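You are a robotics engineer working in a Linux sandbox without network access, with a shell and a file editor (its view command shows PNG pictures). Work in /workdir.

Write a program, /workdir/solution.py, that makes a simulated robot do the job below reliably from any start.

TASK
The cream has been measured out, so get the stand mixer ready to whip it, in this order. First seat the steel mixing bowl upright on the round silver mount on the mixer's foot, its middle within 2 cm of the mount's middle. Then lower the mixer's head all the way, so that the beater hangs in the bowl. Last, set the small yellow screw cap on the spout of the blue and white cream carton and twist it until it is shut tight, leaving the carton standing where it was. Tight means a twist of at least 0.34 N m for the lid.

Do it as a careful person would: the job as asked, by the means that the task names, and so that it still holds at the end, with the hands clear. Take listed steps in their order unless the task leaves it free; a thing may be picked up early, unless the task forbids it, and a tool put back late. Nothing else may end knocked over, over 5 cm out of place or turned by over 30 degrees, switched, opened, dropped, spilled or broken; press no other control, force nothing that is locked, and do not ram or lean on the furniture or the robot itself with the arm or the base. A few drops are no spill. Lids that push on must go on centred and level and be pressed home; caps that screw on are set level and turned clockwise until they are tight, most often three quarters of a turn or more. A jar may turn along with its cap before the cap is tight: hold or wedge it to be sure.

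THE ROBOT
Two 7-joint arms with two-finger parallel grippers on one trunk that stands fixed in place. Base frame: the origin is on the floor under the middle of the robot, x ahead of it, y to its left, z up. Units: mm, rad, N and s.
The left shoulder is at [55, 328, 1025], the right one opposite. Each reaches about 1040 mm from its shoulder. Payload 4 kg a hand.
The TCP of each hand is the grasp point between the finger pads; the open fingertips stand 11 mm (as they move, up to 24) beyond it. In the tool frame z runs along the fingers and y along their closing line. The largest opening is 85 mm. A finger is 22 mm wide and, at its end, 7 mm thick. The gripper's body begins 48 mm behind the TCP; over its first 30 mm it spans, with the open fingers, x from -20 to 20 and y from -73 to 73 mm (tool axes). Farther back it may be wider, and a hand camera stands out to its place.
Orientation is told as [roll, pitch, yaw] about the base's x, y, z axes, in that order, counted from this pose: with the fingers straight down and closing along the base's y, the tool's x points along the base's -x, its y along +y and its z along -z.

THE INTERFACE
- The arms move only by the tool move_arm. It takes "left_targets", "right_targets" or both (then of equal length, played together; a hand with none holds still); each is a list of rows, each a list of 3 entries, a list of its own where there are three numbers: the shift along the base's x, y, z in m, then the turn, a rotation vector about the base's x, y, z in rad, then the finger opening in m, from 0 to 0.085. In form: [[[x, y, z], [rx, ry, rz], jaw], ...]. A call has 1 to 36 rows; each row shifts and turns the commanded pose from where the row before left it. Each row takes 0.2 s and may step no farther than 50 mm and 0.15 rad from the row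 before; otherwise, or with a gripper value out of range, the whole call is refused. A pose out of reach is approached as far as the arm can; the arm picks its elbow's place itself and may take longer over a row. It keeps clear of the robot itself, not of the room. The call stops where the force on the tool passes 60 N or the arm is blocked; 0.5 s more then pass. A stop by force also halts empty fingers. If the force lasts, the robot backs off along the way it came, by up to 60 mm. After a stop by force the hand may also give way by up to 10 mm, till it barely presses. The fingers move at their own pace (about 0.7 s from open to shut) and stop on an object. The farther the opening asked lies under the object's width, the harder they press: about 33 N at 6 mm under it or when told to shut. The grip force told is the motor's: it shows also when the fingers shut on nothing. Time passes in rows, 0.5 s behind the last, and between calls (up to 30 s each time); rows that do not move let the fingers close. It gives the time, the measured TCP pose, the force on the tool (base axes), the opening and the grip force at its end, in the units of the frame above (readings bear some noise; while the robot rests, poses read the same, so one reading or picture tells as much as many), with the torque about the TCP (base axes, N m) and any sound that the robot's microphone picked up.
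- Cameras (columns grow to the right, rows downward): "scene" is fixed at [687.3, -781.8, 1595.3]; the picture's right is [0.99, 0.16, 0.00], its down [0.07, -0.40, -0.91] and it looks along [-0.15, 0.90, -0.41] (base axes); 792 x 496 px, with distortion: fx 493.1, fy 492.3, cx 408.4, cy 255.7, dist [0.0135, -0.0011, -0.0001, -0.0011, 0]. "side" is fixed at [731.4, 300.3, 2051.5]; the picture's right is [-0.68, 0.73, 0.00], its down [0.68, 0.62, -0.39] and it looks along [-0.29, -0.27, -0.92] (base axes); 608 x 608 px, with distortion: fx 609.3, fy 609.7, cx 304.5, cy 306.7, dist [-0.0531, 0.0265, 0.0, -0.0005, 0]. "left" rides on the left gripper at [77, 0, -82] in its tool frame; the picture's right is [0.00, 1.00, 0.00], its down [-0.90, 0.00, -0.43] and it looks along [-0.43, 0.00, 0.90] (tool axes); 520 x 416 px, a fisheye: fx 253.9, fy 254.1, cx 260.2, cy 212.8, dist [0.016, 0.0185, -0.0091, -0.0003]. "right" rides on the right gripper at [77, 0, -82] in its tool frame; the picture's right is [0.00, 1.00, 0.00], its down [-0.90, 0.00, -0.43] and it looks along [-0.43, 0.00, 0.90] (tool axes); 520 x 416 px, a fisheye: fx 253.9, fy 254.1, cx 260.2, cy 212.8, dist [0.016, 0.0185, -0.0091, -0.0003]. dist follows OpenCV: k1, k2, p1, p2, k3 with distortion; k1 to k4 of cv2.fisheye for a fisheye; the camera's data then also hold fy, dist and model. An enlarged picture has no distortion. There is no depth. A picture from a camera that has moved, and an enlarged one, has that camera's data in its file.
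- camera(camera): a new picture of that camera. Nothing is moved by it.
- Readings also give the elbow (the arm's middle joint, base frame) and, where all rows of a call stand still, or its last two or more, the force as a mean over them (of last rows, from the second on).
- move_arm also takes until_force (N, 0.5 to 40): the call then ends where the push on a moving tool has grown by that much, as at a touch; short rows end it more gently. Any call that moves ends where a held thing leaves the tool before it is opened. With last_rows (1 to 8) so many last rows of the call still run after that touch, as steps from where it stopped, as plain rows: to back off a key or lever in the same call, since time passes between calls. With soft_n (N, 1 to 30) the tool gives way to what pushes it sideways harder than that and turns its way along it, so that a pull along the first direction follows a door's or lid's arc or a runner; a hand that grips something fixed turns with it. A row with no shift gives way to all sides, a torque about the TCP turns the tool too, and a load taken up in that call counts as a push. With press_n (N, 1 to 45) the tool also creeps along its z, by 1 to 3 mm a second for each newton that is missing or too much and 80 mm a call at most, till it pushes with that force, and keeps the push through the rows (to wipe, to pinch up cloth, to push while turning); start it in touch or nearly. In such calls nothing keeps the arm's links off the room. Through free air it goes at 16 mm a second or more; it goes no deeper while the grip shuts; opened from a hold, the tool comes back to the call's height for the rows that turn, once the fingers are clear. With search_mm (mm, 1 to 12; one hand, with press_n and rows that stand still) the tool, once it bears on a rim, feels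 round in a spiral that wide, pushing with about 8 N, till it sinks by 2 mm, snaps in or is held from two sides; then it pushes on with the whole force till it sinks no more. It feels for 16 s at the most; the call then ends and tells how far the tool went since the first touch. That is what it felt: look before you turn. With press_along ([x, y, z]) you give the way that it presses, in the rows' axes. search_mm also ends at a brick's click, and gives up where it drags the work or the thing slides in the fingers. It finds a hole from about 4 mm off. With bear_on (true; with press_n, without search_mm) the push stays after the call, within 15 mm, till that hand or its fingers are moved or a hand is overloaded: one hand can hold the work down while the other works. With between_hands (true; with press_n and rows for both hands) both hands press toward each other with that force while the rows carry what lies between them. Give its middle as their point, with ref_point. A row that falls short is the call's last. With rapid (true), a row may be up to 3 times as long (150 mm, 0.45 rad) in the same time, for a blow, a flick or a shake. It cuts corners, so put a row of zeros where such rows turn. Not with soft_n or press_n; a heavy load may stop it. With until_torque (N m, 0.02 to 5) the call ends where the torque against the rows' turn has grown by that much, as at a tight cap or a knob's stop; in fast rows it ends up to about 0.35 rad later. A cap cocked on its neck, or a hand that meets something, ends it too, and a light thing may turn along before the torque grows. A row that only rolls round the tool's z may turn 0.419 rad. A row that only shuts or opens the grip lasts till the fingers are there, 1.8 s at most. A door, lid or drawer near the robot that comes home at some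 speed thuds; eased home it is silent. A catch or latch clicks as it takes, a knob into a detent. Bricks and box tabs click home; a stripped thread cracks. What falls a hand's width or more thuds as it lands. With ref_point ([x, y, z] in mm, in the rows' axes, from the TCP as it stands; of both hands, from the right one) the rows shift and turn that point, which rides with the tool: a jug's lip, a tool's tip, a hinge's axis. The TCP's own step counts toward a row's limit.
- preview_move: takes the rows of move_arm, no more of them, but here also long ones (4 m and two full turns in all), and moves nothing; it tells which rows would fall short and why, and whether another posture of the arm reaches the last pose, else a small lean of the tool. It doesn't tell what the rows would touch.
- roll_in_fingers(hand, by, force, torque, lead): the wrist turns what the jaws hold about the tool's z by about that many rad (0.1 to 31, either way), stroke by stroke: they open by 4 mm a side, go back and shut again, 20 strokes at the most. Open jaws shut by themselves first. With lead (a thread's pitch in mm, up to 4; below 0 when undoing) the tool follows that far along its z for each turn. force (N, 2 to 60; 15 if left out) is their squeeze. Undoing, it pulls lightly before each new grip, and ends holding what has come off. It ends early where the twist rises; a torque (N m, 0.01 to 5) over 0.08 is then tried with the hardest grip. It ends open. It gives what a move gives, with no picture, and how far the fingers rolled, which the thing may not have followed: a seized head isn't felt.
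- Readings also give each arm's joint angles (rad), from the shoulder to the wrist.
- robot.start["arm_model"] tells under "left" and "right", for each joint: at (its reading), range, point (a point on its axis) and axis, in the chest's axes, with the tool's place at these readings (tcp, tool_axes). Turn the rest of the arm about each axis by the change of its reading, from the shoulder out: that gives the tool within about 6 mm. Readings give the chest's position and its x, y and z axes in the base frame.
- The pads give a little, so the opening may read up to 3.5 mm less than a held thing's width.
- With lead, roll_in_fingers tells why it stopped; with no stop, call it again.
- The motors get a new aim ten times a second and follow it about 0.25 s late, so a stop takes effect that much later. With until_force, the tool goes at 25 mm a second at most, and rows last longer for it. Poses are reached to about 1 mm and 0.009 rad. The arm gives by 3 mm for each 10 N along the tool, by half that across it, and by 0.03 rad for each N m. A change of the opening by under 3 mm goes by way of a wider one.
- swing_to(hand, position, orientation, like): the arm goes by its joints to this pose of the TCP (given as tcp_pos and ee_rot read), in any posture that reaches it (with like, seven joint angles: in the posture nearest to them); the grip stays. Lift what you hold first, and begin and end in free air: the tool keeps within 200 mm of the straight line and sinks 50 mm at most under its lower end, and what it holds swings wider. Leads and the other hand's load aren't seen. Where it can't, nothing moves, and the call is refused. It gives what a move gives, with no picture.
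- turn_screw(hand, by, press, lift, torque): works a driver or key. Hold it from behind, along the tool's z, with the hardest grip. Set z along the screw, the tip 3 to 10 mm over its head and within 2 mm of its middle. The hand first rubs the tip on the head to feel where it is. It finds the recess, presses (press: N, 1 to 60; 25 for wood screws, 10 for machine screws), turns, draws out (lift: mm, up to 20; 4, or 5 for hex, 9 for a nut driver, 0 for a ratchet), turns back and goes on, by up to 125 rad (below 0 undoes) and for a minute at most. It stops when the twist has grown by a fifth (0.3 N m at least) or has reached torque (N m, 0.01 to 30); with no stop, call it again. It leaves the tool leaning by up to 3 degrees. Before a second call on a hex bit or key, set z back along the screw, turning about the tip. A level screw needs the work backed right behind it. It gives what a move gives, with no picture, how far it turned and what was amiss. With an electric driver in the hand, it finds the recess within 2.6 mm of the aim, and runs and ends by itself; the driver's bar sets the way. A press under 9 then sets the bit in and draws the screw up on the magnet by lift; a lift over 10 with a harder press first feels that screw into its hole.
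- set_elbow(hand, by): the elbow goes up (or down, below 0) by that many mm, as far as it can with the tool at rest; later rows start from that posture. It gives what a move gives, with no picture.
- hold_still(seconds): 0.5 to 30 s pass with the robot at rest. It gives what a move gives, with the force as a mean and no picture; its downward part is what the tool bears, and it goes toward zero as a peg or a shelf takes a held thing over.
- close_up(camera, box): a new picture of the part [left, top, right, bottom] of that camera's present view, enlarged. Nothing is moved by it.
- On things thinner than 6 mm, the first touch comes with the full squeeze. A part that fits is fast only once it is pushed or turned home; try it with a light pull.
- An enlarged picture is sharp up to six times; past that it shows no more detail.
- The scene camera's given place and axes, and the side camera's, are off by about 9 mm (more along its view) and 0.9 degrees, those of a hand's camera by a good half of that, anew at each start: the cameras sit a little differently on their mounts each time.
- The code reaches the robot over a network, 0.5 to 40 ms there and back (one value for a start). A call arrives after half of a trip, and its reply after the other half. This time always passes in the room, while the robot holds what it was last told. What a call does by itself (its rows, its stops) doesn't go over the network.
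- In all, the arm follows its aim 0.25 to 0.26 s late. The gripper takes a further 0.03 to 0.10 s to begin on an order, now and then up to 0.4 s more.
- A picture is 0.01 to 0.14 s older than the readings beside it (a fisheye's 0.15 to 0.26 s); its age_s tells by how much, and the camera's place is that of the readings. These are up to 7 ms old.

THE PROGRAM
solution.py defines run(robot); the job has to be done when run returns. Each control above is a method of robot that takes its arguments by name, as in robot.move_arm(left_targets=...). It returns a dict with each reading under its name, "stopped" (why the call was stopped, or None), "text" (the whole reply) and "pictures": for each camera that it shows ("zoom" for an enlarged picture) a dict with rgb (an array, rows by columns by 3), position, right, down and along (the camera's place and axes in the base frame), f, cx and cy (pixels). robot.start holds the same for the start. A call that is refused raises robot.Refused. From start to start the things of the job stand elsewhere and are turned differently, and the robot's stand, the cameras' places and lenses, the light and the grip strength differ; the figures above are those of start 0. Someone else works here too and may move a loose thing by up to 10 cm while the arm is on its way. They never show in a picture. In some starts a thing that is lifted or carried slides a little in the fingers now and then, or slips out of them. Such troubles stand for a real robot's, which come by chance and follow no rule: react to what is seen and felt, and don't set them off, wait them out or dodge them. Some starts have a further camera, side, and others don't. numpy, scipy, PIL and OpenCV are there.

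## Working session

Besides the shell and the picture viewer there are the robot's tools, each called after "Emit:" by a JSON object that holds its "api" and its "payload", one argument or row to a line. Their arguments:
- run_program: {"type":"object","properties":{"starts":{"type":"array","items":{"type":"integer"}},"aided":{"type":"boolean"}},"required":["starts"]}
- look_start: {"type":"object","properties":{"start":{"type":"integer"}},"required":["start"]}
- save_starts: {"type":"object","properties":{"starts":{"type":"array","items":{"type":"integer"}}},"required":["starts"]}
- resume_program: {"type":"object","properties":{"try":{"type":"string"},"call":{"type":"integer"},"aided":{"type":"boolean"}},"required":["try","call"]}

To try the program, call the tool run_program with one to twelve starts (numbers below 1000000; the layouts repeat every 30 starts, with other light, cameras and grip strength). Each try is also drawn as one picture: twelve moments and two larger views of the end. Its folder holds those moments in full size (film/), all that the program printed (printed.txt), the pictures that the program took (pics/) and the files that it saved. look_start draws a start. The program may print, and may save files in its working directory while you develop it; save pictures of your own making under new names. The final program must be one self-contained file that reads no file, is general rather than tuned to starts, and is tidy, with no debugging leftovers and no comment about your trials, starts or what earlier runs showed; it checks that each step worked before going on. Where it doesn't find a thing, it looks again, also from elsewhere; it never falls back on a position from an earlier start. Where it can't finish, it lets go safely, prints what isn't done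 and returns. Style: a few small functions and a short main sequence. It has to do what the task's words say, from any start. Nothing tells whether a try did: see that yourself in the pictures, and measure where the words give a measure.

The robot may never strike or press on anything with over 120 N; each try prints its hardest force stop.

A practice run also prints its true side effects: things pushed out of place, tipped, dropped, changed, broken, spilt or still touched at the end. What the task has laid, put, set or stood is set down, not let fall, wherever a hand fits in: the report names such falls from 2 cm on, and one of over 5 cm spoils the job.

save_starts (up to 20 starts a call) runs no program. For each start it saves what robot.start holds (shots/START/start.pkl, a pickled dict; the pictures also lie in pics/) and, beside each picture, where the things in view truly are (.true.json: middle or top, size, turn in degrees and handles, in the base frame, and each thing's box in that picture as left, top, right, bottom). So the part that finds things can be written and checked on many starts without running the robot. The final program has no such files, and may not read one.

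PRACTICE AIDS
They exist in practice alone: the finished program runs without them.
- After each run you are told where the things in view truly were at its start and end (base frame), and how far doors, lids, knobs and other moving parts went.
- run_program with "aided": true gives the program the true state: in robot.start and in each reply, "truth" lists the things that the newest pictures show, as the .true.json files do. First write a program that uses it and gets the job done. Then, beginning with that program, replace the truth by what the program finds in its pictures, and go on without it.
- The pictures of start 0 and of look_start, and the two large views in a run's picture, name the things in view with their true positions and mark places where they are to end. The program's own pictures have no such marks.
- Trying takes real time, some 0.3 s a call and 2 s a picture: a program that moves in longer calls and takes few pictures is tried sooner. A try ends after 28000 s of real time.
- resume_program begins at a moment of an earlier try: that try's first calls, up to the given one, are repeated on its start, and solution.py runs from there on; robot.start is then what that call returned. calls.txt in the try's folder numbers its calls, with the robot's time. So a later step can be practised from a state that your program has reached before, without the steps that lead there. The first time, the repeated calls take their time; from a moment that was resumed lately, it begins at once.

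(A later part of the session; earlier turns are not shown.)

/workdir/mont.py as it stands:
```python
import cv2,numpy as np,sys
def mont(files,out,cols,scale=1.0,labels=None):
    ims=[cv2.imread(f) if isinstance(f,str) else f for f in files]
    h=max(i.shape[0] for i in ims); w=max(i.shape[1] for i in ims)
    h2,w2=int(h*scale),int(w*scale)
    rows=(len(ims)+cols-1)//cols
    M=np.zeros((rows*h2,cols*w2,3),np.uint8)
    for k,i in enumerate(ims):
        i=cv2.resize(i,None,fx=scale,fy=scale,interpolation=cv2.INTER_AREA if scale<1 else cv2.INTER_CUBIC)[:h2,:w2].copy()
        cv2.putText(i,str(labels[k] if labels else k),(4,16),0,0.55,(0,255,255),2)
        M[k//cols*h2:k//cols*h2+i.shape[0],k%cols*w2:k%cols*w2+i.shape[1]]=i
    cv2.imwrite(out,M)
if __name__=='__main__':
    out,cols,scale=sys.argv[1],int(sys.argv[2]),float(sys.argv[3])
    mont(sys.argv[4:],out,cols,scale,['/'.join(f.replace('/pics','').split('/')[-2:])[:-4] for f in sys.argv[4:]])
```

View /workdir/my/a.png

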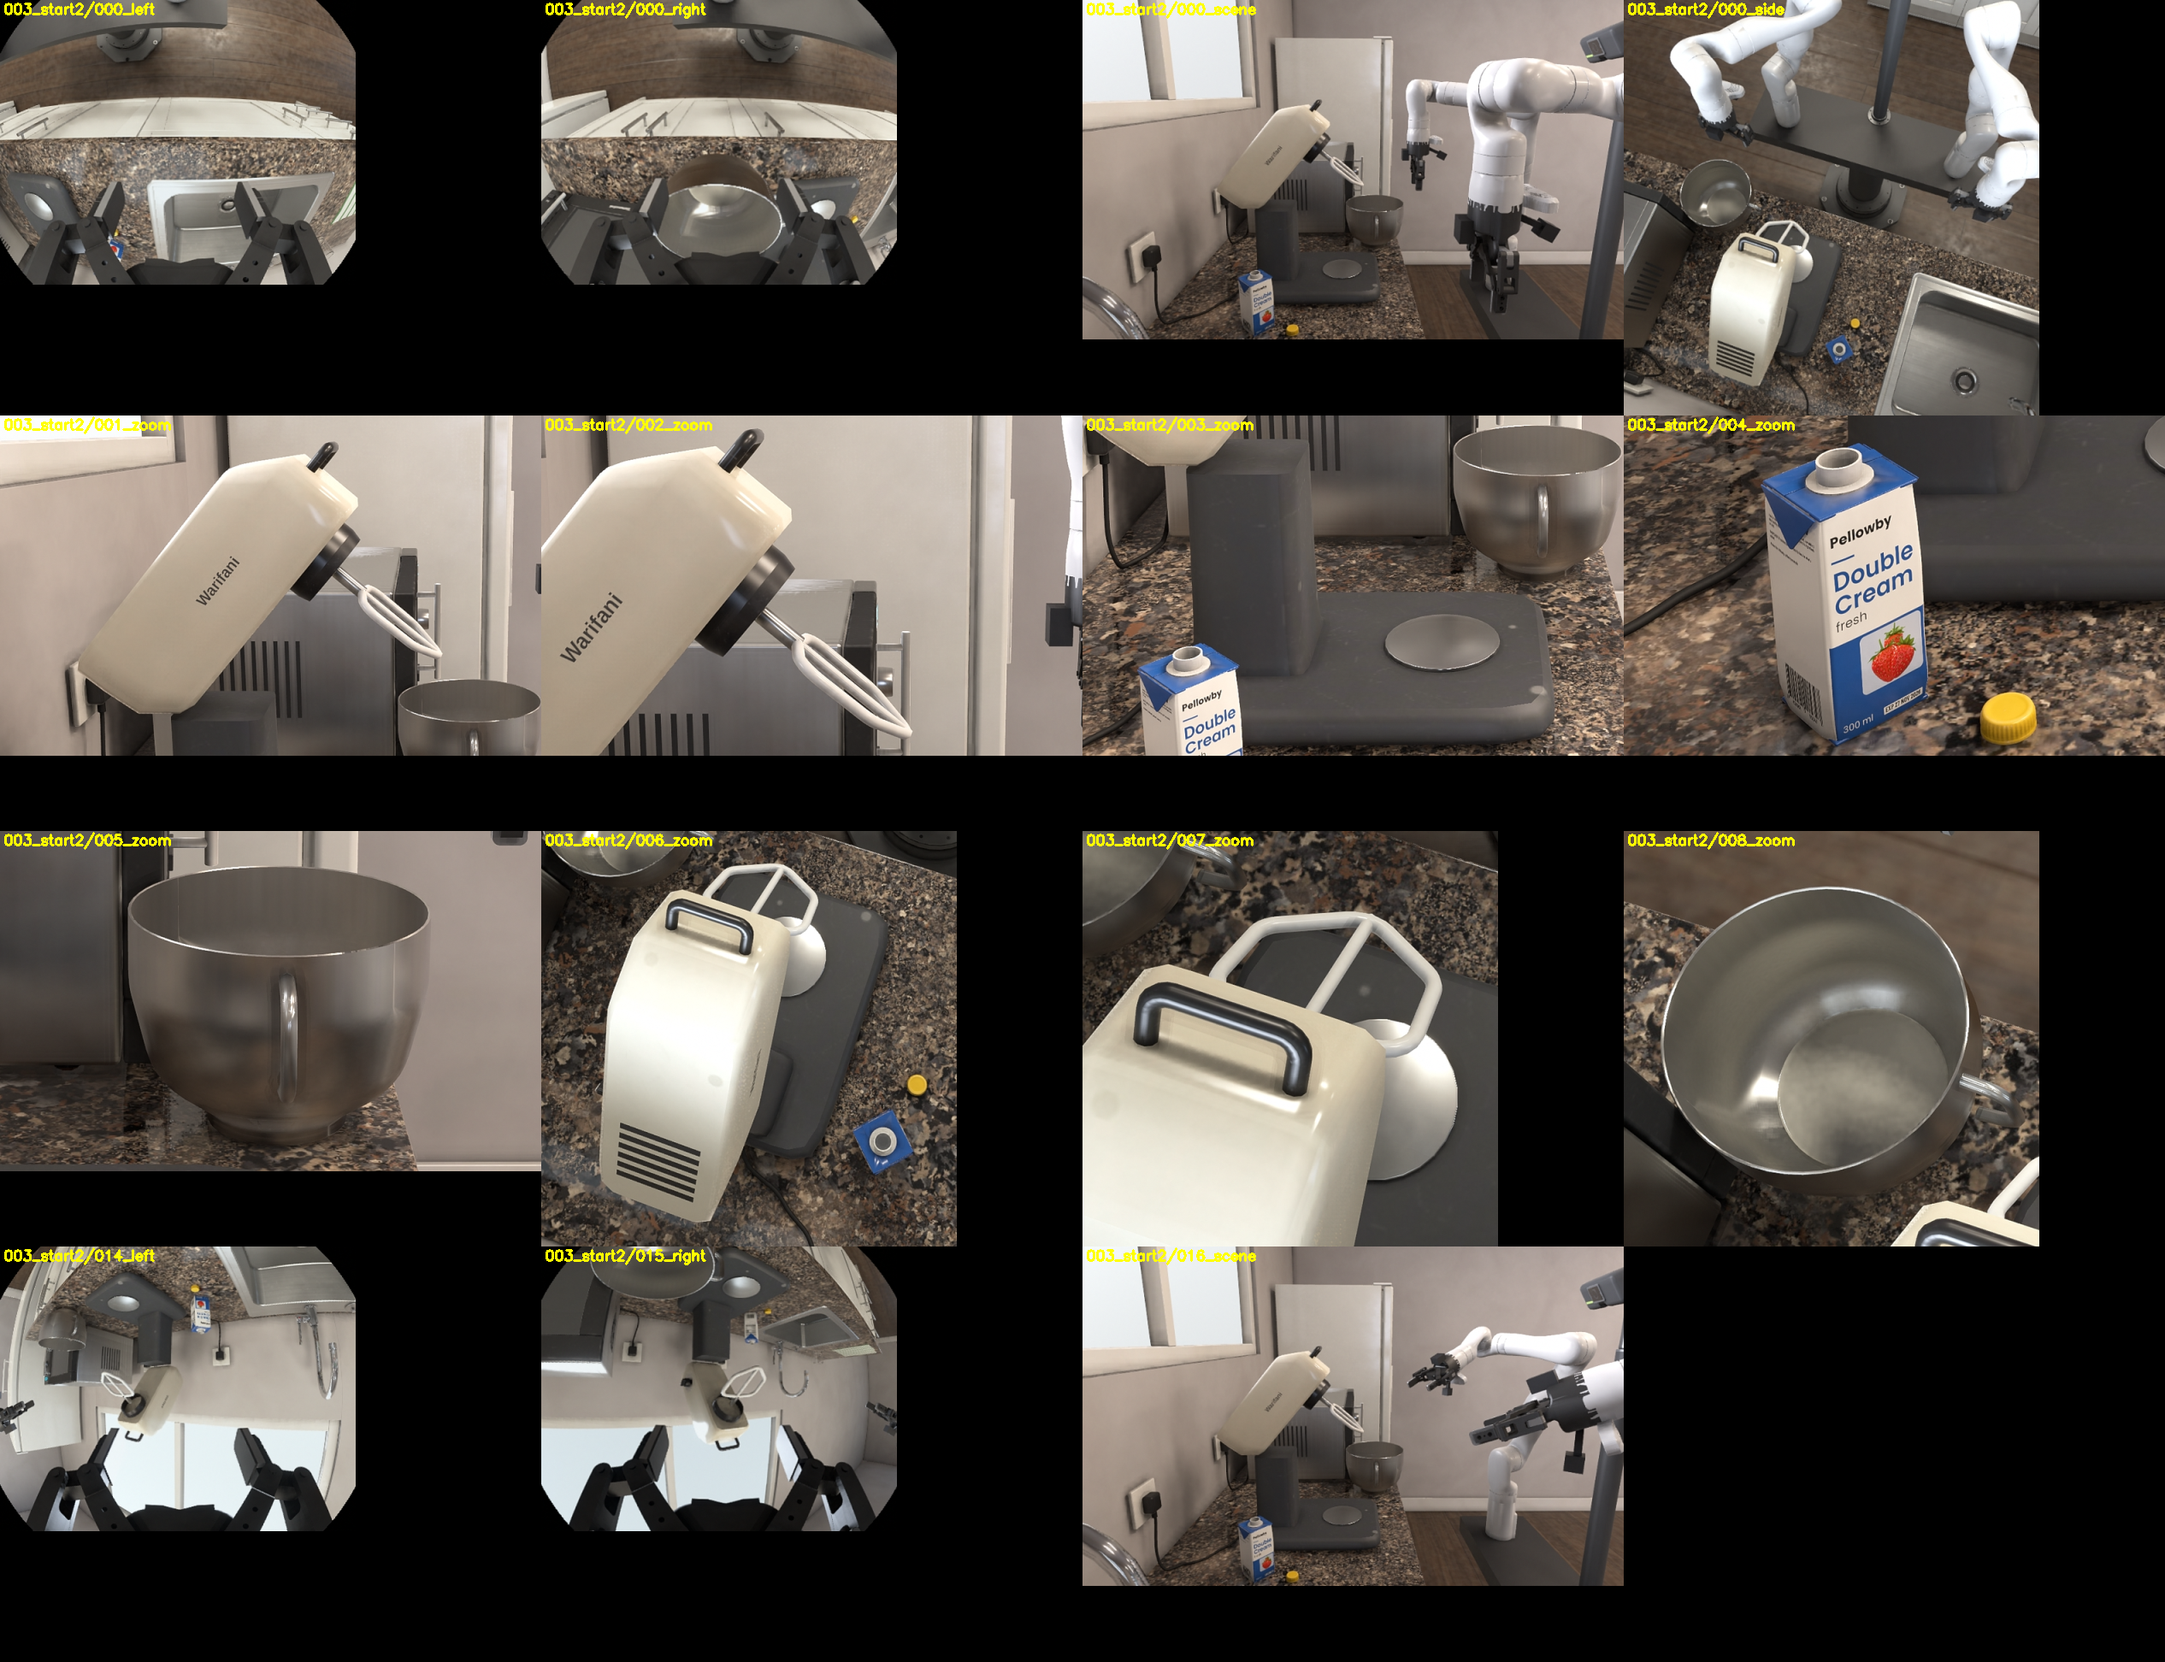

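```bash
cd /workdir; cat > cam.py <<'E'
import numpy as np, json, cv2
def load(path):
    p=json.load(open(path[:-4]+'.json'))
    for k in ('position','right','down','along','dist'):
        if k in p: p[k]=np.array(p[k],float)
    p['rgb']=cv2.imread(path)[:,:,::-1].copy(); return p
def project(p,X):
    X=np.asarray(X,float)
    c=(X-p['position'])@np.array([p['right'],p['down'],p['along']]).T
    x,y,z=c[...,0],c[...,1],c[...,2]
    if p.get('model')=='fisheye':
        r=np.hypot(x,y)+1e-9; th=np.arctan2(r,z); k=p['dist']; t2=np.minimum(th,1.3)**2
        s=th*(1+t2*(k[0]+t2*(k[1]+t2*(k[2]+t2*k[3]))))/r; u,v=x*s,y*s
    else:
        z=np.maximum(z,1e-3);u,v=x/z,y/z
        if 'dist' in p:
            k=p['dist']; r2=np.minimum(u*u+v*v,2); s=1+r2*(k[0]+r2*(k[1]+r2*k[4]))
            u,v=u*s+2*k[2]*u*v+k[3]*(r2+2*u*u), v*s+k[2]*(r2+2*v*v)+2*k[3]*u*v
    return np.stack([p['cx']+p['f']*u,p['cy']+p.get('fy',p['f'])*v],-1)
def rectify(p,o,a,b,w,h,s=1.0):
    i,j=np.meshgrid(np.arange(w),np.arange(h))
    X=np.array(o,float)+i[...,None]*s*np.array(a,float)+j[...,None]*s*np.array(b,float)
    uv=project(p,X).astype(np.float32)
    return cv2.remap(p['rgb'],uv[...,0],uv[...,1],cv2.INTER_LINEAR)
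E
cat > m1.py <<'E'
from cam import *
d='runs/003_start2/pics/'
out=[]
for y in (-80,-10):
    a=rectify(load(d+'001_zoom.png'),[1000,y,1450],[-1,0,0],[0,0,-1],780,840,2/3)
    b=rectify(load(d+'003_zoom.png'),[1000,y,1450],[-1,0,0],[0,0,-1],780,840,2/3)
    a=np.where(a.sum(2,keepdims=True)>0,a,b)[:,:,::-1].copy()
    for f in range(-350,151,50):
        x=int((1000-(620-f))*1.5); cv2.line(a,(x,0),(x,840),(0,255,0),1); cv2.putText(a,str(f),(x+2,12),0,0.4,(0,0,255),1)
    for z in range(900,1451,50):
        v=int((1450-z)*1.5); cv2.line(a,(0,v),(780,v),(0,255,0),1); cv2.putText(a,str(z),(2,v-2),0,0.4,(0,0,255),1)
    out.append(a)
cv2.imwrite('my/a.png',np.hstack(out))
E
python3 m1.py
```

```text
(no output)
```

View /workdir/my/a.png

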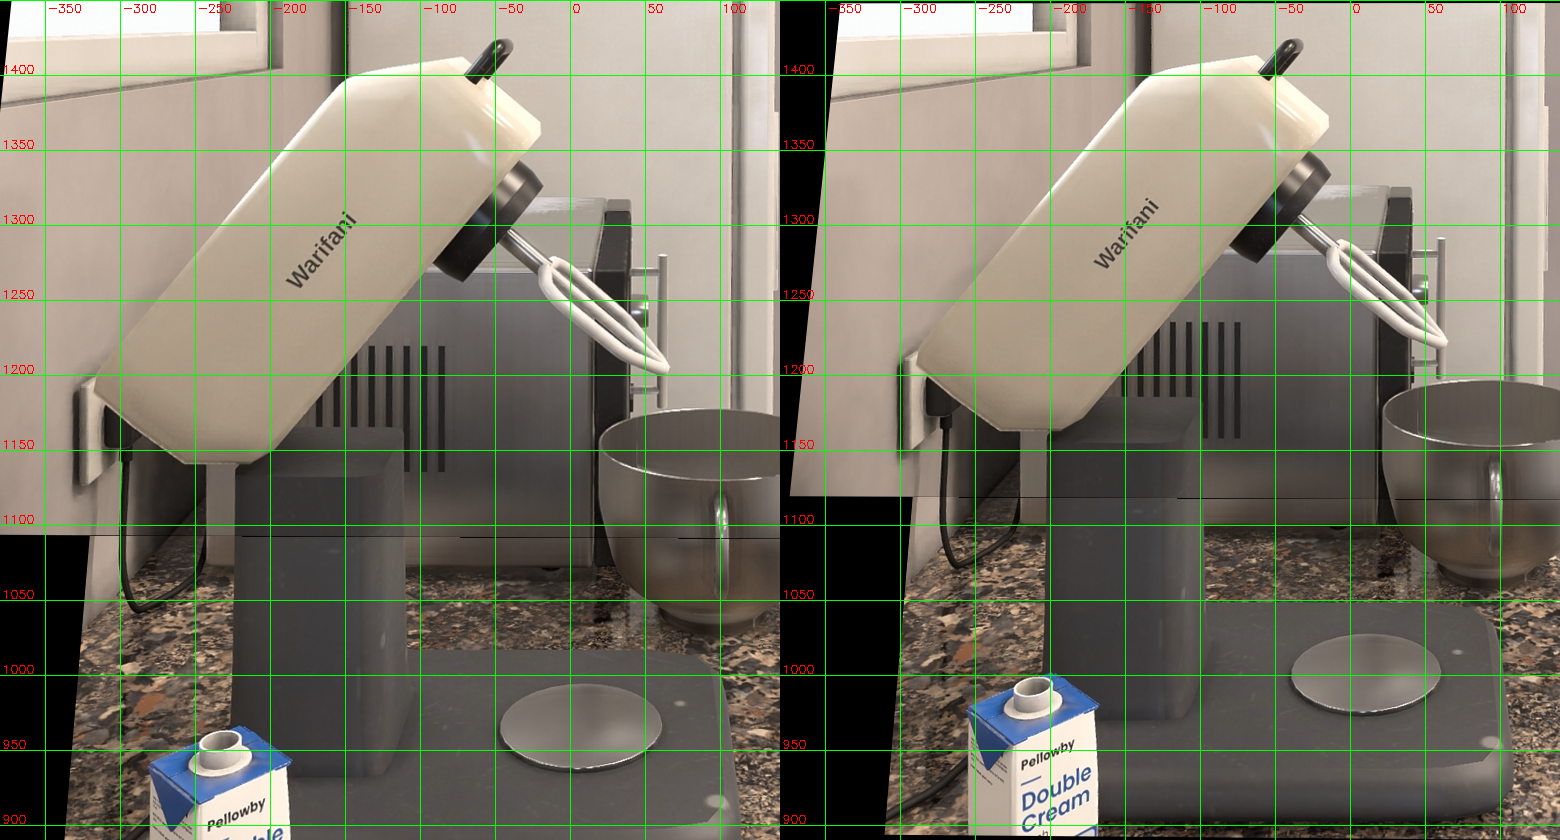

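```bash
cd /workdir; mkdir -p dev; cat > dev/lib0.py <<'E'
import numpy as np, cv2, time
from scipy.spatial.transform import Rotation as Rot
np.set_printoptions(precision=2,suppress=True,linewidth=200)
UP=np.array([0,0,1.]); DOWN=np.diag([-1.,1,-1])
def unit(v): return np.asarray(v,float)/np.linalg.norm(v)
def heading(a): return np.array([np.cos(a),np.sin(a),0])
def turn(axis,a): return Rot.from_rotvec(unit(axis)*a).as_matrix()
def frame(z,x):
    z=unit(z); y=unit(np.cross(z,x)); return np.column_stack([np.cross(y,z),y,z])
def project(p,X):
    X=np.asarray(X,float)
    c=(X-p['position'])@np.array([p['right'],p['down'],p['along']]).T
    x,y,z=c[...,0],c[...,1],c[...,2]
    if p.get('model')=='fisheye':
        r=np.hypot(x,y)+1e-9; th=np.arctan2(r,z); k=p['dist']; t2=np.minimum(th,1.3)**2
        s=th*(1+t2*(k[0]+t2*(k[1]+t2*(k[2]+t2*k[3]))))/r; u,v=x*s,y*s
    else:
        z=np.maximum(z,1e-3);u,v=x/z,y/z
    return np.stack([p['cx']+p['f']*u,p['cy']+p.get('fy',p['f'])*v],-1)
def zoom(robot,cam,X,size):
    p=robot.start['pictures'].get(cam) if cam in('scene','side') else None
    if p is None: p=robot.camera(camera=cam)['pictures'][cam]
    u,v=project(p,X); s=size/np.linalg.norm(X-p['position'])*p['f']; H,W=p['rgb'].shape[:2]
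    try: r=robot.close_up(camera=cam,box=[int(max(0,u-s)),int(max(0,v-s)),int(min(W,u+s)),int(min(H,v+s))])
    except robot.Refused as e: print('zoom refused',e); return
    truth(r); return r['pictures']['zoom']
T={}
def truth(r):
    for t in r.get('truth',[]): T[t['name']]=t
class Arm:
    def __init__(s,robot,name):
        s.robot,s.name,s.jaw=robot,name,85; s.side=1 if name=='left' else -1; s.read(robot.start,'start')
        s.S=np.array([60,330*s.side,1025.])
    def read(s,r,what):
        n=s.name; s.r=r; truth(r)
        s.pos=np.array(r[n+'_tcp_pos']); s.R=Rot.from_euler('xyz',r[n+'_ee_rot']).as_matrix()@DOWN
        s.q=np.array(r[n+'_joint angles']); s.F=np.array(r[n+'_wrist_force']); s.open=r[n+'_opening']
        extra=[l for l in r['text'].split('\n') if not l.startswith(('left_','right_','chest','clock','left joints','right joints'))]
        print(f"#{s.robot._n} {r['clock']} {n} {what} pos{s.pos} rot{r[n+'_ee_rot']} F{s.F} T{r[n+'_ft_torque']} open {s.open} grip {r[n+'_gripper_force']} q{s.q} stop={r['stopped']}",extra or '')
        return r
    def posture(s,pos,R,swivel=0):
        a,b=420.8,314.3; W=pos-309.5*R[:,2]; d=W-s.S; L=min(np.linalg.norm(d),a+b-1); d=unit(d)
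        al=np.arccos((a*a+L*L-b*b)/(2*a*L))
        n=turn(d,-swivel*s.side)@frame(d,[-.3,0,1])[:,0]
        u=d*np.cos(al)+n*np.sin(al); f=unit(d*L-a*u)
        U=frame(u,f); q4=np.arccos(u@f)
        q1,q2,q3=Rot.from_matrix(U).as_euler('ZYZ')
        wrap=lambda x:(x+np.pi)%(2*np.pi)-np.pi
        if abs(q1)+abs(q3)>np.pi: q1,q2,q3=wrap(q1+np.pi),-q2,wrap(q3+np.pi)
        q5,q6,q7=Rot.from_matrix((U@turn([0,1,0],q4)).T@R@turn(UP,np.pi)).as_euler('ZYZ')
        if abs(q5)+abs(q7)>np.pi: q5,q6,q7=wrap(q5+np.pi),-q6,wrap(q7+np.pi)
        k=s.side
        return np.array([-k*q1,q2,k*q3,q4,k*q5,q6,k*q7])
    def swing(s,pos,R,swivel=0):
        pos=np.array(pos,float); like=s.posture(pos,R,swivel); print('like',like)
        return s.read(s.robot.swing_to(hand=s.name,position=pos.tolist(),orientation=Rot.from_matrix(R@DOWN).as_euler('xyz').tolist(),like=like.tolist()),'swing')
    def path(s,poses,jaw=None,step=30,rstep=.12,still=0,**kw):
        if jaw is not None: s.jaw=jaw
        rows=[]; p,R=s.pos,s.R
        for p2,R2 in poses:
            d=np.array(p2)-p; w=Rot.from_matrix(R2@R.T).as_rotvec()
            n=int(max(np.linalg.norm(d)/step,np.linalg.norm(w)/rstep))+1
            rows+=[[(d/n/1000).tolist(),(w/n).tolist(),s.jaw/1000]]*n; p,R=np.array(p2),R2
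        rows+=[[[0,0,0],[0,0,0],s.jaw/1000]]*still
        for i in range(0,len(rows),36):
            r=s.read(s.robot.move_arm(**{s.name+'_targets':rows[i:i+36]},**kw),f'move->{p}')
            if r['stopped']: break
        return r
    def move(s,pos,R=None,**kw): return s.path([(pos,s.R if R is None else R)],**kw)
    def grip(s,jaw,n=3,**kw):
        s.jaw=jaw
        return s.read(s.robot.move_arm(**{s.name+'_targets':[[[0,0,0],[0,0,0],jaw/1000]]*n},**kw),'grip')
E
cat > dev/e1.py <<'E'
def rim_frame(beta,tilt):
    out=heading(beta); tang=np.cross(UP,out)
    return frame(tang*np.sin(tilt)-UP*np.cos(tilt),tang)
def run(robot):
    L,R=Arm(robot,'left'),Arm(robot,'right')
    bowl=np.array(T['mixer bowl']['centre']); mx=T['stand mixer']; fwd=heading(np.radians(mx['yaw']-90))
    mount=np.array(mx['centre'])+68*fwd; mount[2]=954
    for a in (L,R):
        a.move(a.pos+[-80,0,30])
        a.swing([330,330*a.side,1200],frame([.3,0,-1],[1,0,0]))
    beta=np.radians(250); G=rim_frame(beta,np.radians(35))
    p=bowl+heading(beta)*98; p[2]=1060-18
    R.move(p+UP*80,G,jaw=35)
    R.move(p,G,step=10,until_force=8)
    R.grip(35)
    R.grip(0,5)
    zoom(robot,'scene',bowl+UP*80,200); print(T['mixer bowl'])
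    R.move(p+UP*20,G,step=5,still=3)
    zoom(robot,'scene',bowl+UP*80,200); print(T['mixer bowl'])
    R.move(p+UP*70,G,step=10,still=3)
    zoom(robot,'scene',bowl+UP*80,200); print(T['mixer bowl'])
    off=R.pos-T['mixer bowl']['centre']; q=mount+off; q[2]=R.pos[2]
    R.move(q,G,step=15,still=3)
    zoom(robot,'scene',mount+UP*160,220); print(T['mixer bowl'])
    zoom(robot,'side',mount+UP*160,220)
    robot.camera(camera='right')
    R.move(q-UP*40,G,step=3,until_force=4)
    R.grip(0,3)
    zoom(robot,'scene',mount+UP*160,220); print(T['mixer bowl'])
    R.grip(25,3)
    R.move(R.pos-G[:,2]*30+UP*30,G,step=10)
    R.move(R.pos+fwd*150+[0,-60,20],G)
    zoom(robot,'scene',mount+UP*160,220); print(T['mixer bowl'])
    # head
    hd=T['stand mixer head']; bar=np.array(hd['handles'][0]); piv=np.array(hd['pivot']); ax=np.cross(UP,fwd)
    z=turn(ax,-np.radians(20))@turn(UP,np.radians(20))@-fwd; nrm=turn(ax,-np.radians(20))@UP
    H=frame(z,np.cross(z,nrm))
    R.grip(45)
    R.move(R.pos+[-60,-60,100])
    R.swing(bar-z*120,H)
    R.move(bar-z*10,H,step=10,until_force=8)
    zoom(robot,'scene',bar,200); robot.camera(camera='right')
    R.grip(22)
    for a in (8,16,24,32,40,47,51):
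        b=piv+turn(ax,np.radians(a))@(bar-piv); H2=turn(ax,np.radians(a*.3))@H
        R.move(b-H2[:,2]*10,H2,step=8,still=3)
        zoom(robot,'scene',b,200); print(T['stand mixer head']['now'])
    R.move(R.pos-UP*20,step=3,until_force=12)
    R.grip(22)
    zoom(robot,'scene',b,200); print(T['stand mixer head']['now'])
    R.grip(45)
    R.move(R.pos-R.R[:,2]*100)
    zoom(robot,'scene',mount+UP*160,220); print(T['stand mixer head']['now'])
E
cat dev/lib0.py dev/e1.py > solution.py
```

```text
(no output)
```

Emit:
{"api": "run_program", "payload": {
  "starts": [2],
  "aided": true
}}

```text
start 2: the program ran to its end; ended at 79 s after 51 calls; force stops 0; side effects: none; picture: runs/004_start2/film.png
truly, at the start (base frame, mm): mixer bowl middle [515.0, -323.0, 985.0], turned 90.0 degrees; stand mixer middle [688.0, -80.0, 1022.0], turned -90.0 degrees; stand mixer head middle [784.0, -80.0, 1272.0], turned to 50.0 degrees (shut 0.0, open 50.0); double cream carton middle [801.0, 118.0, 976.0], turned -134.0 degrees; microwave door middle [606.0, -594.0, 1061.0], turned to 0.0 degrees (shut 0.0, open 100.0); stand mixer beater middle [614.0, -80.0, 1234.0], turned to 0.0 degrees (shut 0.0, open 180.0)
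truly, at the end (base frame, mm): mixer bowl middle [514.0, -323.0, 985.0], turned 92.0 degrees; stand mixer middle [688.0, -80.0, 1022.0], turned -90.0 degrees; stand mixer head middle [699.0, -80.0, 1196.0], turned to -0.0 degrees (shut 0.0, open 50.0); double cream carton middle [801.0, 118.0, 976.0], turned -134.0 degrees; stand mixer beater middle [618.0, -80.0, 1041.0], turned to 0.0 degrees (shut 0.0, open 180.0); stand mixer speed dial middle [773.0, -153.0, 1198.0], turned to 0.0 degrees (shut 0.0, open 120.0)
truly, parts that move: stand mixer head turns from 0 (shut) to 50 (open) degrees: 50 at the start, -0 to 50 on the way, -0 at the end; microwave door turns from 0 (shut) to 100 (open) degrees: 0 at the start, 0 to 0 on the way, 0 at the end; stand mixer beater turns from 0 (shut) to 180 (open) degrees: 0 at the start, 0 to 0 on the way, 0 at the end; microwave turntable turns from 0 (shut) to 90 (open) degrees: 0 at the start, 0 to 0 on the way, 0 at the end; microwave time dial turns from 0 (shut) to 330 (open) degrees: -0 at the start, -0 to -0 on the way, -0 at the end; microwave stop button slides from 0 (shut) to 2 (open) mm: -0 at the start, -0 to -0 on the way, -0 at the end; stand mixer speed dial turns from 0 (shut) to 120 (open) degrees: 0 at the start, 0 to 0 on the way, 0 at the end
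2   0.05 -0.68  1.43  0.31  0.4  -1.96] stop=None 
44.2
#35 61.2 right move->[ 595.19  -83.42 1359.5 ] pos[ 594.5  -83.4 1358.8] rot[-1.319, -0.091, 1.906] F[-0.6 -0.1  2.1] T[0.09, 0.0, 0.0] open 22.4 grip 1.5 q[-0.21 -0.05 -0.67  1.64  0.35  0.24 -2.06] stop=None 
35.1
#37 63.6 right move->[ 567.29  -83.42 1326.58] pos[ 567.1  -82.8 1325.2] rot[-1.356, -0.07, 1.911] F[0.4 0.2 2.2] T[0.02, -0.02, -0.03] open 22.3 grip 1.0 q[-0.39 -0.14 -0.8   1.83  0.47  0.07 -2.22] stop=None 
26.9
#39 65.9 right move->[ 544.21  -83.42 1290.11] pos[ 545.1  -83.7 1290. ] rot[-1.398, -0.067, 1.911] F[ 0.4 -0.5 -0.4] T[0.01, -0.01, -0.04] open 22.3 grip 0.0 q[-0.62 -0.24 -0.96  2.    0.42 -0.13 -2.24] stop=None 
19.0
#41 68.2 right move->[ 526.4   -83.42 1250.78] pos[ 527.2  -84.5 1250.8] rot[-1.443, -0.049, 1.917] F[-0.5 -0.4 -0.2] T[0.01, 0.0, 0.02] open 22.3 grip 0.0 q[-0.8  -0.32 -1.1   2.17  0.32 -0.36 -2.19] stop=None 
11.0
#43 70.5 right move->[ 515.4   -83.42 1214.63] pos[ 515.   -83.5 1213.4] rot[-1.468, -0.031, 1.918] F[-0.2 -0.4 -6.5] T[-0.02, 0.01, 0.03] open 22.6 grip 3.4 q[-0.97 -0.38 -1.25  2.29  0.22 -0.55 -2.14] stop=None 
1.6
#45 72.3 right move->[ 511.11  -83.42 1193.45] pos[ 510.8  -82.8 1195.8] rot[-1.494, -0.031, 1.92] F[-0.6 -0.1  0.1] T[-0.02, -0.02, 0.0] open 22.1 grip 0.0 q[-1.09 -0.42 -1.36  2.36  0.19 -0.67 -2.16] stop=None ['heard: click']
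0.2
#47 73.8 right move->[ 510.8  -82.8 1175.8] pos[ 511.1  -82.4 1192.9] rot[-1.504, -0.032, 1.922] F[ 0.  -0.6  3. ] T[-0.03, -0.06, -0.02] open 22.4 grip 1.7 q[-1.12 -0.42 -1.4   2.37  0.18 -0.71 -2.15] stop=stopped in row 5 (right hand): the force on the tool changed by as much as was asked; the commanded pose now lies on the row's line, as far along as the tool got ["stopped in row 5 (right hand): the force on the tool changed by as much as was asked; the commanded pose now lies on the row's line, as far along as the tool got"]
#48 74.9 right grip pos[ 511.1  -82.8 1193.1] rot[-1.496, -0.028, 1.923] F[0.1 1.  1.8] T[0.01, -0.04, 0.03] open 22.4 grip 1.9 q[-1.11 -0.41 -1.38  2.37  0.19 -0.69 -2.15] stop=None 
-0.0
#50 76.5 right grip pos[ 511.   -83.9 1192. ] rot[-1.496, -0.028, 1.923] F[-0.5 -0.6  1.3] T[0.0, 0.03, 0.01] open 45.1 grip 0.1 q[-1.11 -0.41 -1.38  2.37  0.19 -0.69 -2.14] stop=None 
#51 78.8 right move->[ 417.47 -118.5  1199.47] pos[ 417.  -116.6 1200.5] rot[-1.487, -0.031, 1.92] F[0.1 0.5 0.1] T[0.01, -0.01, 0.02] open 45.1 grip 0.1 q[-0.62 -0.66 -0.79  2.53  0.57 -0.59 -2.54] stop=None 
-0.0
```

```bash
cd /workdir; cut -c1-260 runs/004_start2/printed.txt | head -42; python3 mont.py my/a.png 4 0.5 $(ls runs/004_start2/pics/*zoom.png | sed -n '1p;2p;3p;8p;9p;12p;16p;17p')
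```

```text
#1 0.0 left start pos[ 373.5  335.5 1129.4] rot[0.0, 0.0, 0.0] F[ 0.4  0.3 -0.1] T[-0.05, -0.01, -0.02] open 85.4 grip 0.0 q[-1.86 -0.26 -1.46  1.57 -0.26  1.6  -2.74] stop=None 
#1 0.0 right start pos[ 373.8 -335.3 1129.4] rot[0.0, -0.002, 0.0] F[0.1 0.2 0.1] T[0.02, -0.04, 0.0] open 85.3 grip 0.1 q[-1.92 -0.38 -1.33  1.57 -0.38  1.66 -2.58] stop=None 
#2 1.2 left move->[ 293.5  335.5 1159.4] pos[ 291.9  334.6 1159.7] rot[0.0, -0.007, 0.0] F[0.  0.9 0.3] T[0.02, -0.02, 0.0] open 85.4 grip 0.0 q[-1.44 -0.39 -0.83  1.65 -0.29  1.76 -2.55] stop=None 
like [-0.   -0.3   0.    1.65  0.    1.5  -0.  ]
#3 9.2 left swing pos[ 329.9  329.7 1200.4] rot[0.001, 0.29, -3.138] F[0.6 0.2 0.5] T[-0.04, -0.01, -0.05] open 85.4 grip 0.0 q[-0.   -0.3   0.    1.65 -0.    1.51  0.  ] stop=None 
#4 10.4 right move->[ 293.8 -335.3 1159.4] pos[ 293.9 -333.3 1160.9] rot[-0.002, -0.007, 0.002] F[0.9 0.3 0.3] T[-0.04, 0.02, 0.0] open 85.3 grip 0.0 q[-1.54 -0.44 -0.85  1.64 -0.33  1.78 -2.48] stop=None 
like [ 0.   -0.3  -0.    1.65 -0.    1.5   0.  ]
#5 18.2 right swing pos[ 330.2 -330.4 1200. ] rot[-0.003, 0.29, 3.138] F[-1.3 -0.4  0.6] T[-0.02, 0.02, -0.04] open 85.3 grip 0.0 q[-0.02 -0.3  -0.    1.65 -0.01  1.51  0.01] stop=None 
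#6 20.1 right move->[ 481.48 -415.09 1122.  ] pos[ 479.  -417.  1122.4] rot[0.0, 0.611, 2.794] F[-0.1 -1.2  1.1] T[0.02, 0.04, -0.03] open 35.7 grip 0.1 q[-0.15 -0.13 -0.04  1.91  0.18  0.77 -0.33] stop=None 
#7 22.7 right move->[ 481.48 -415.09 1042.  ] pos[ 482.9 -415.5 1084.7] rot[0.005, 0.614, 2.798] F[-1.3 -0.7  1.8] T[-0.05, 0.03, -0.03] open 35.7 grip 0.2 q[-0.16 -0.09 -0.06  2.01  0.23  0.64 -0.39] stop=stopped in row 6 (right hand): the force on the tool c
#8 23.8 right grip pos[ 482.5 -414.6 1085.1] rot[0.002, 0.614, 2.798] F[ 0.5  0.1 -0.2] T[-0.04, 0.02, -0.01] open 35.7 grip 0.0 q[-0.16 -0.09 -0.06  2.01  0.23  0.64 -0.39] stop=None 
#9 25.7 right grip pos[ 482.8 -414.5 1084.3] rot[0.002, 0.614, 2.798] F[-0.5  1.   0.1] T[0.0, 0.0, -0.02] open 0.1 grip 26.9 q[-0.16 -0.09 -0.06  2.01  0.23  0.64 -0.39] stop=None 
{'name': 'mixer bowl', 'centre': [514.0, -323.0, 985.0], 'size': [237.0, 200.0, 150.0], 'yaw': 92.0, 'tilt': 0, 'foot_top_z': [910.0, 1060.0], 'handles': [[511.0, -211.0, 1010.0]]}
#11 27.9 right move->[ 481.48 -415.09 1062.  ] pos[ 482.5 -414.6 1062.5] rot[0.003, 0.609, 2.791] F[-0.3  0.2  0.3] T[-0.01, -0.05, -0.03] open 0.1 grip 26.2 q[-0.17 -0.07 -0.07  2.06  0.26  0.57 -0.43] stop=None 
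{'name': 'mixer bowl', 'centre': [514.0, -323.0, 985.0], 'size': [237.0, 200.0, 150.0], 'yaw': 92.0, 'tilt': 0, 'foot_top_z': [910.0, 1060.0], 'handles': [[511.0, -211.0, 1010.0]]}
#13 30.0 right move->[ 481.48 -415.09 1112.  ] pos[ 480.5 -414.7 1112.7] rot[0.004, 0.611, 2.791] F[-0.8 -0.3 -0.5] T[-0.02, 0.01, 0.03] open 0.1 grip 26.8 q[-0.15 -0.12 -0.05  1.93  0.21  0.74 -0.36] stop=None 
{'name': 'mixer bowl', 'centre': [514.0, -323.0, 985.0], 'size': [237.0, 200.0, 150.0], 'yaw': 92.0, 'tilt': 0, 'foot_top_z': [910.0, 1060.0], 'handles': [[511.0, -211.0, 1010.0]]}
#15 34.7 right move->[ 586.5 -171.7 1112.7] pos[ 586.  -170.8 1112.4] rot[-0.007, 0.606, 2.791] F[ 0.7 -1.1 -0.4] T[-0.03, 0.02, 0.0] open 0.1 grip 27.0 q[ 0.27  0.29 -0.36  1.49  0.67  1.08 -1.19] stop=None 
{'name': 'mixer bowl', 'centre': [514.0, -323.0, 985.0], 'size': [237.0, 200.0, 150.0], 'yaw': 92.0, 'tilt': 0, 'foot_top_z': [910.0, 1060.0], 'handles': [[511.0, -211.0, 1010.0]]}
#19 38.1 right move->[ 586.5 -171.7 1072.7] pos[ 585.3 -173.1 1073.3] rot[0.003, 0.609, 2.798] F[ 0.4 -0.3  1. ] T[0.02, 0.0, 0.01] open 0.1 grip 26.5 q[ 0.29  0.32 -0.34  1.59  0.73  0.99 -1.28] stop=None 
#20 39.2 right grip pos[ 585.5 -173.1 1073.6] rot[0.004, 0.609, 2.796] F[ 0.  -0.3  0.3] T[-0.03, 0.01, 0.0] open 0.1 grip 26.4 q[ 0.29  0.32 -0.34  1.59  0.73  0.99 -1.27] stop=None 
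{'name': 'mixer bowl', 'centre': [514.0, -323.0, 985.0], 'size': [237.0, 200.0, 150.0], 'yaw': 92.0, 'tilt': 0, 'foot_top_z': [910.0, 1060.0], 'handles': [[511.0, -211.0, 1010.0]]}
#22 41.1 right grip pos[ 585.5 -173.1 1073.5] rot[0.004, 0.609, 2.796] F[ 0.9 -0.1  0.1] T[-0.01, 0.03, -0.02] open 24.8 grip 0.1 q[ 0.29  0.32 -0.34  1.59  0.73  0.99 -1.27] stop=None 
#23 42.8 right move->[ 569.33 -167.21 1128.07] pos[ 569.1 -167.  1127.2] rot[-0.002, 0.618, 2.794] F[ 0.  -0.2 -0.8] T[-0.01, -0.01, -0.03] open 24.8 grip 0.0 q[ 0.3   0.26 -0.36  1.5   0.67  1.12 -1.2 ] stop=None 
#24 44.5 right move->[ 419.1 -227.  1147.2] pos[ 419.5 -226.1 1149.4] rot[-0.003, 0.614, 2.793] F[ 0.4  0.1 -0.2] T[-0.03, 0.01, -0.01] open 24.8 grip 0.0 q[ 0.27 -0.14 -0.36  1.83  0.5   1.13 -1.13] stop=None 
{'name': 'mixer bowl', 'centre': [514.0, -323.0, 985.0], 'size': [237.0, 200.0, 150.0], 'yaw': 92.0, 'tilt': 0, 'foot_top_z': [910.0, 1060.0], 'handles': [[511.0, -211.0, 1010.0]]}
#26 45.9 right grip pos[ 420.1 -226.4 1148.3] rot[0.002, 0.606, 2.794] F[-0.3 -0.4  0.8] T[-0.01, 0.03, 0.0] open 44.7 grip 0.0 q[ 0.27 -0.14 -0.36  1.82  0.49  1.14 -1.12] stop=None 
#27 47.4 right move->[ 360.1 -286.4 1248.3] pos[ 360.  -288.  1245.5] rot[-0.002, 0.606, 2.794] F[ 0.5 -0.9 -0.7] T[-0.02, 0.01, 0.01] open 44.7 grip 0.1 q[ 0.26 -0.34 -0.2   1.65  0.36  1.4  -0.8 ] stop=None 
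like [-0.36 -0.13 -0.62  1.34 -0.21  0.67 -1.57]
#28 50.4 right swing pos[ 566.5 -120.9 1447.5] rot[-1.241, -0.117, 1.904] F[-0.2 -0.5  1.1] T[0.0, -0.01, 0.0] open 44.7 grip 0.0 q[-0.35 -0.11 -0.62  1.32 -0.19  0.67 -1.57] stop=None 
#29 55.3 right move->[ 663.17  -83.42 1412.21] pos[ 661.8  -83.7 1411.9] rot[-1.243, -0.115, 1.897] F[0.3 0.1 0. ] T[-0.02, 0.01, -0.01] open 44.7 grip 0.1 q[-0.14  0.17 -0.69  1.21  0.38  0.57 -1.97] stop=None 
#32 56.6 right grip pos[ 661.8  -83.7 1411.8] rot[-1.243, -0.117, 1.897] F[ 0.   0.6 -0.1] T[-0.03, -0.01, 0.05] open 21.9 grip 0.1 q[-0.14  0.17 -0.69  1.21  0.38  0.57 -1.97] stop=None 
#33 58.9 right move->[ 627.35  -83.42 1388.23] pos[ 629.   -84.1 1391.5] rot[-1.286, -0.105, 1.908] F[ 0.8 -0.7  3. ] T[0.04, -0.07, -0.04] open 22.4 grip 1.2 q[-0.2   0.05 -0.68  1.43  0.31  0.4  -1.96] stop=None 
44.2
#35 61.2 right move->[ 595.19  -83.42 1359.5 ] pos[ 594.5  -83.4 1358.8] rot[-1.319, -0.091, 1.906] F[-0.6 -0.1  2.1] T[0.09, 0.0, 0.0] open 22.4 grip 1.5 q[-0.21 -0.05 -0.67  1.64  0.35  0.24 -2.06] stop=None 
35.1
#37 63.6 right move->[ 567.29  -83.42 1326.58] pos[ 567.1  -82.8 1325.2] rot[-1.356, -0.07, 1.911] F[0.4 0.2 2.2] T[0.02, -0.02, -0.03] open 22.3 grip 1.0 q[-0.39 -0.14 -0.8   1.83  0.47  0.07 -2.22] stop=None 
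26.9
#39 65.9 right move->[ 544.21  -83.42 1290.11] pos[ 545.1  -83.7 1290. ] rot[-1.398, -0.067, 1.911] F[ 0.4 -0.5 -0.4] T[0.01, -0.01, -0.04] open 22.3 grip 0.0 q[-0.62 -0.24 -0.96  2.    0.42 -0.13 -2.24] stop=None 
19.0
#41 68.2 right move->[ 526.4   -83.42 1250.78] pos[ 527.2  -84.5 1250.8] rot[-1.443, -0.049, 1.917] F[-0.5 -0.4 -0.2] T[0.01, 0.0, 0.02] open 22.3 grip 0.0 q[-0.8  -0.32 -1.1   2.17  0.32 -0.36 -2.19] stop=None 
11.0
```

View /workdir/my/a.png

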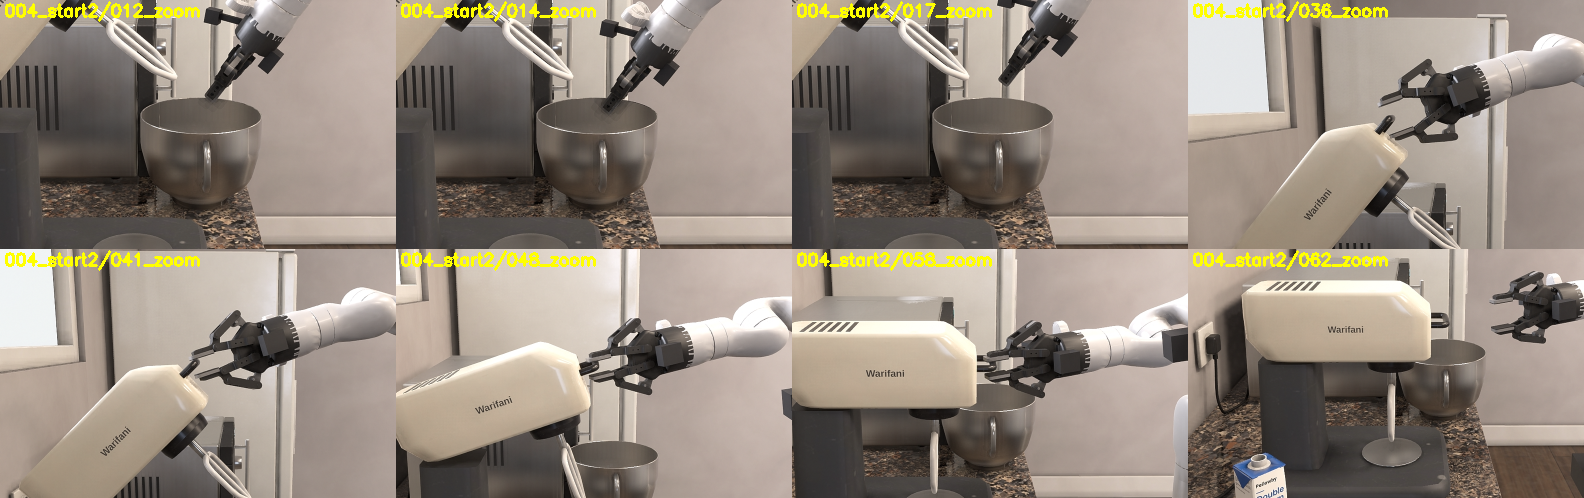

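```bash
cd /workdir; cat > dev/e2.py <<'E'
def rim_frame(beta,tilt):
    out=heading(beta); tang=np.cross(UP,out)
    return frame(tang*np.sin(tilt)-UP*np.cos(tilt),tang)
def B():
    t=T['mixer bowl']; c=np.array(t['centre'])-18.5*heading(np.radians(t['yaw'])); print('   bowl',c,t['yaw'],t['tilt'],t['foot_top_z']); return c
def run(robot):
    L,R=Arm(robot,'left'),Arm(robot,'right')
    bowl=B(); mx=T['stand mixer']; fwd=heading(np.radians(mx['yaw']-90))
    mount=np.array(mx['centre'])+68*fwd; mount[2]=954
    for a in (L,R):
        a.move(a.pos+[-80,0,30])
        a.swing([330,330*a.side,1200],frame([.3,0,-1],[1,0,0]))
    for tilt,depth in ((0,10),(0,25),(20,20),(50,15),(35,25),(35,12)):
        print('== tilt',tilt,depth)
        beta=np.radians(235); G=rim_frame(beta,np.radians(tilt))
        p=bowl+heading(beta)*98; p[2]=1060-depth
        R.move(p+UP*70,G,jaw=35)
        R.move(p,G,step=10,until_force=8)
        R.grip(0,5)
        truth(robot.camera(camera='right')); B()
        R.move(p+UP*50,G,step=8,still=5)
        zoom(robot,'scene',bowl+UP*80,170); B()
        if (tilt,depth)==(35,12): break
        R.move(p,G,step=5,still=1)
        R.grip(35)
        R.move(p+UP*70,G)
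        truth(robot.camera(camera='right')); bowl=B()
    off=R.pos-B(); q=mount+off; q[2]=R.pos[2]+20
    R.move(R.pos+UP*20)
    R.move(q,G,step=15,still=3)
    zoom(robot,'scene',mount+UP*160,220); B()
    zoom(robot,'side',mount+UP*160,220)
    robot.camera(camera='right')
    R.move(q-UP*40,G,step=3,until_force=4)
    R.grip(0,3)
    zoom(robot,'scene',mount+UP*160,220); B()
    R.grip(25,3)
    R.move(R.pos-G[:,2]*30+UP*30,G,step=10)
    R.move(R.pos+fwd*150+[0,-60,20],G)
    zoom(robot,'scene',mount+UP*160,220); B()
E
cat dev/lib0.py dev/e2.py > solution.py
```

```text
(no output)
```

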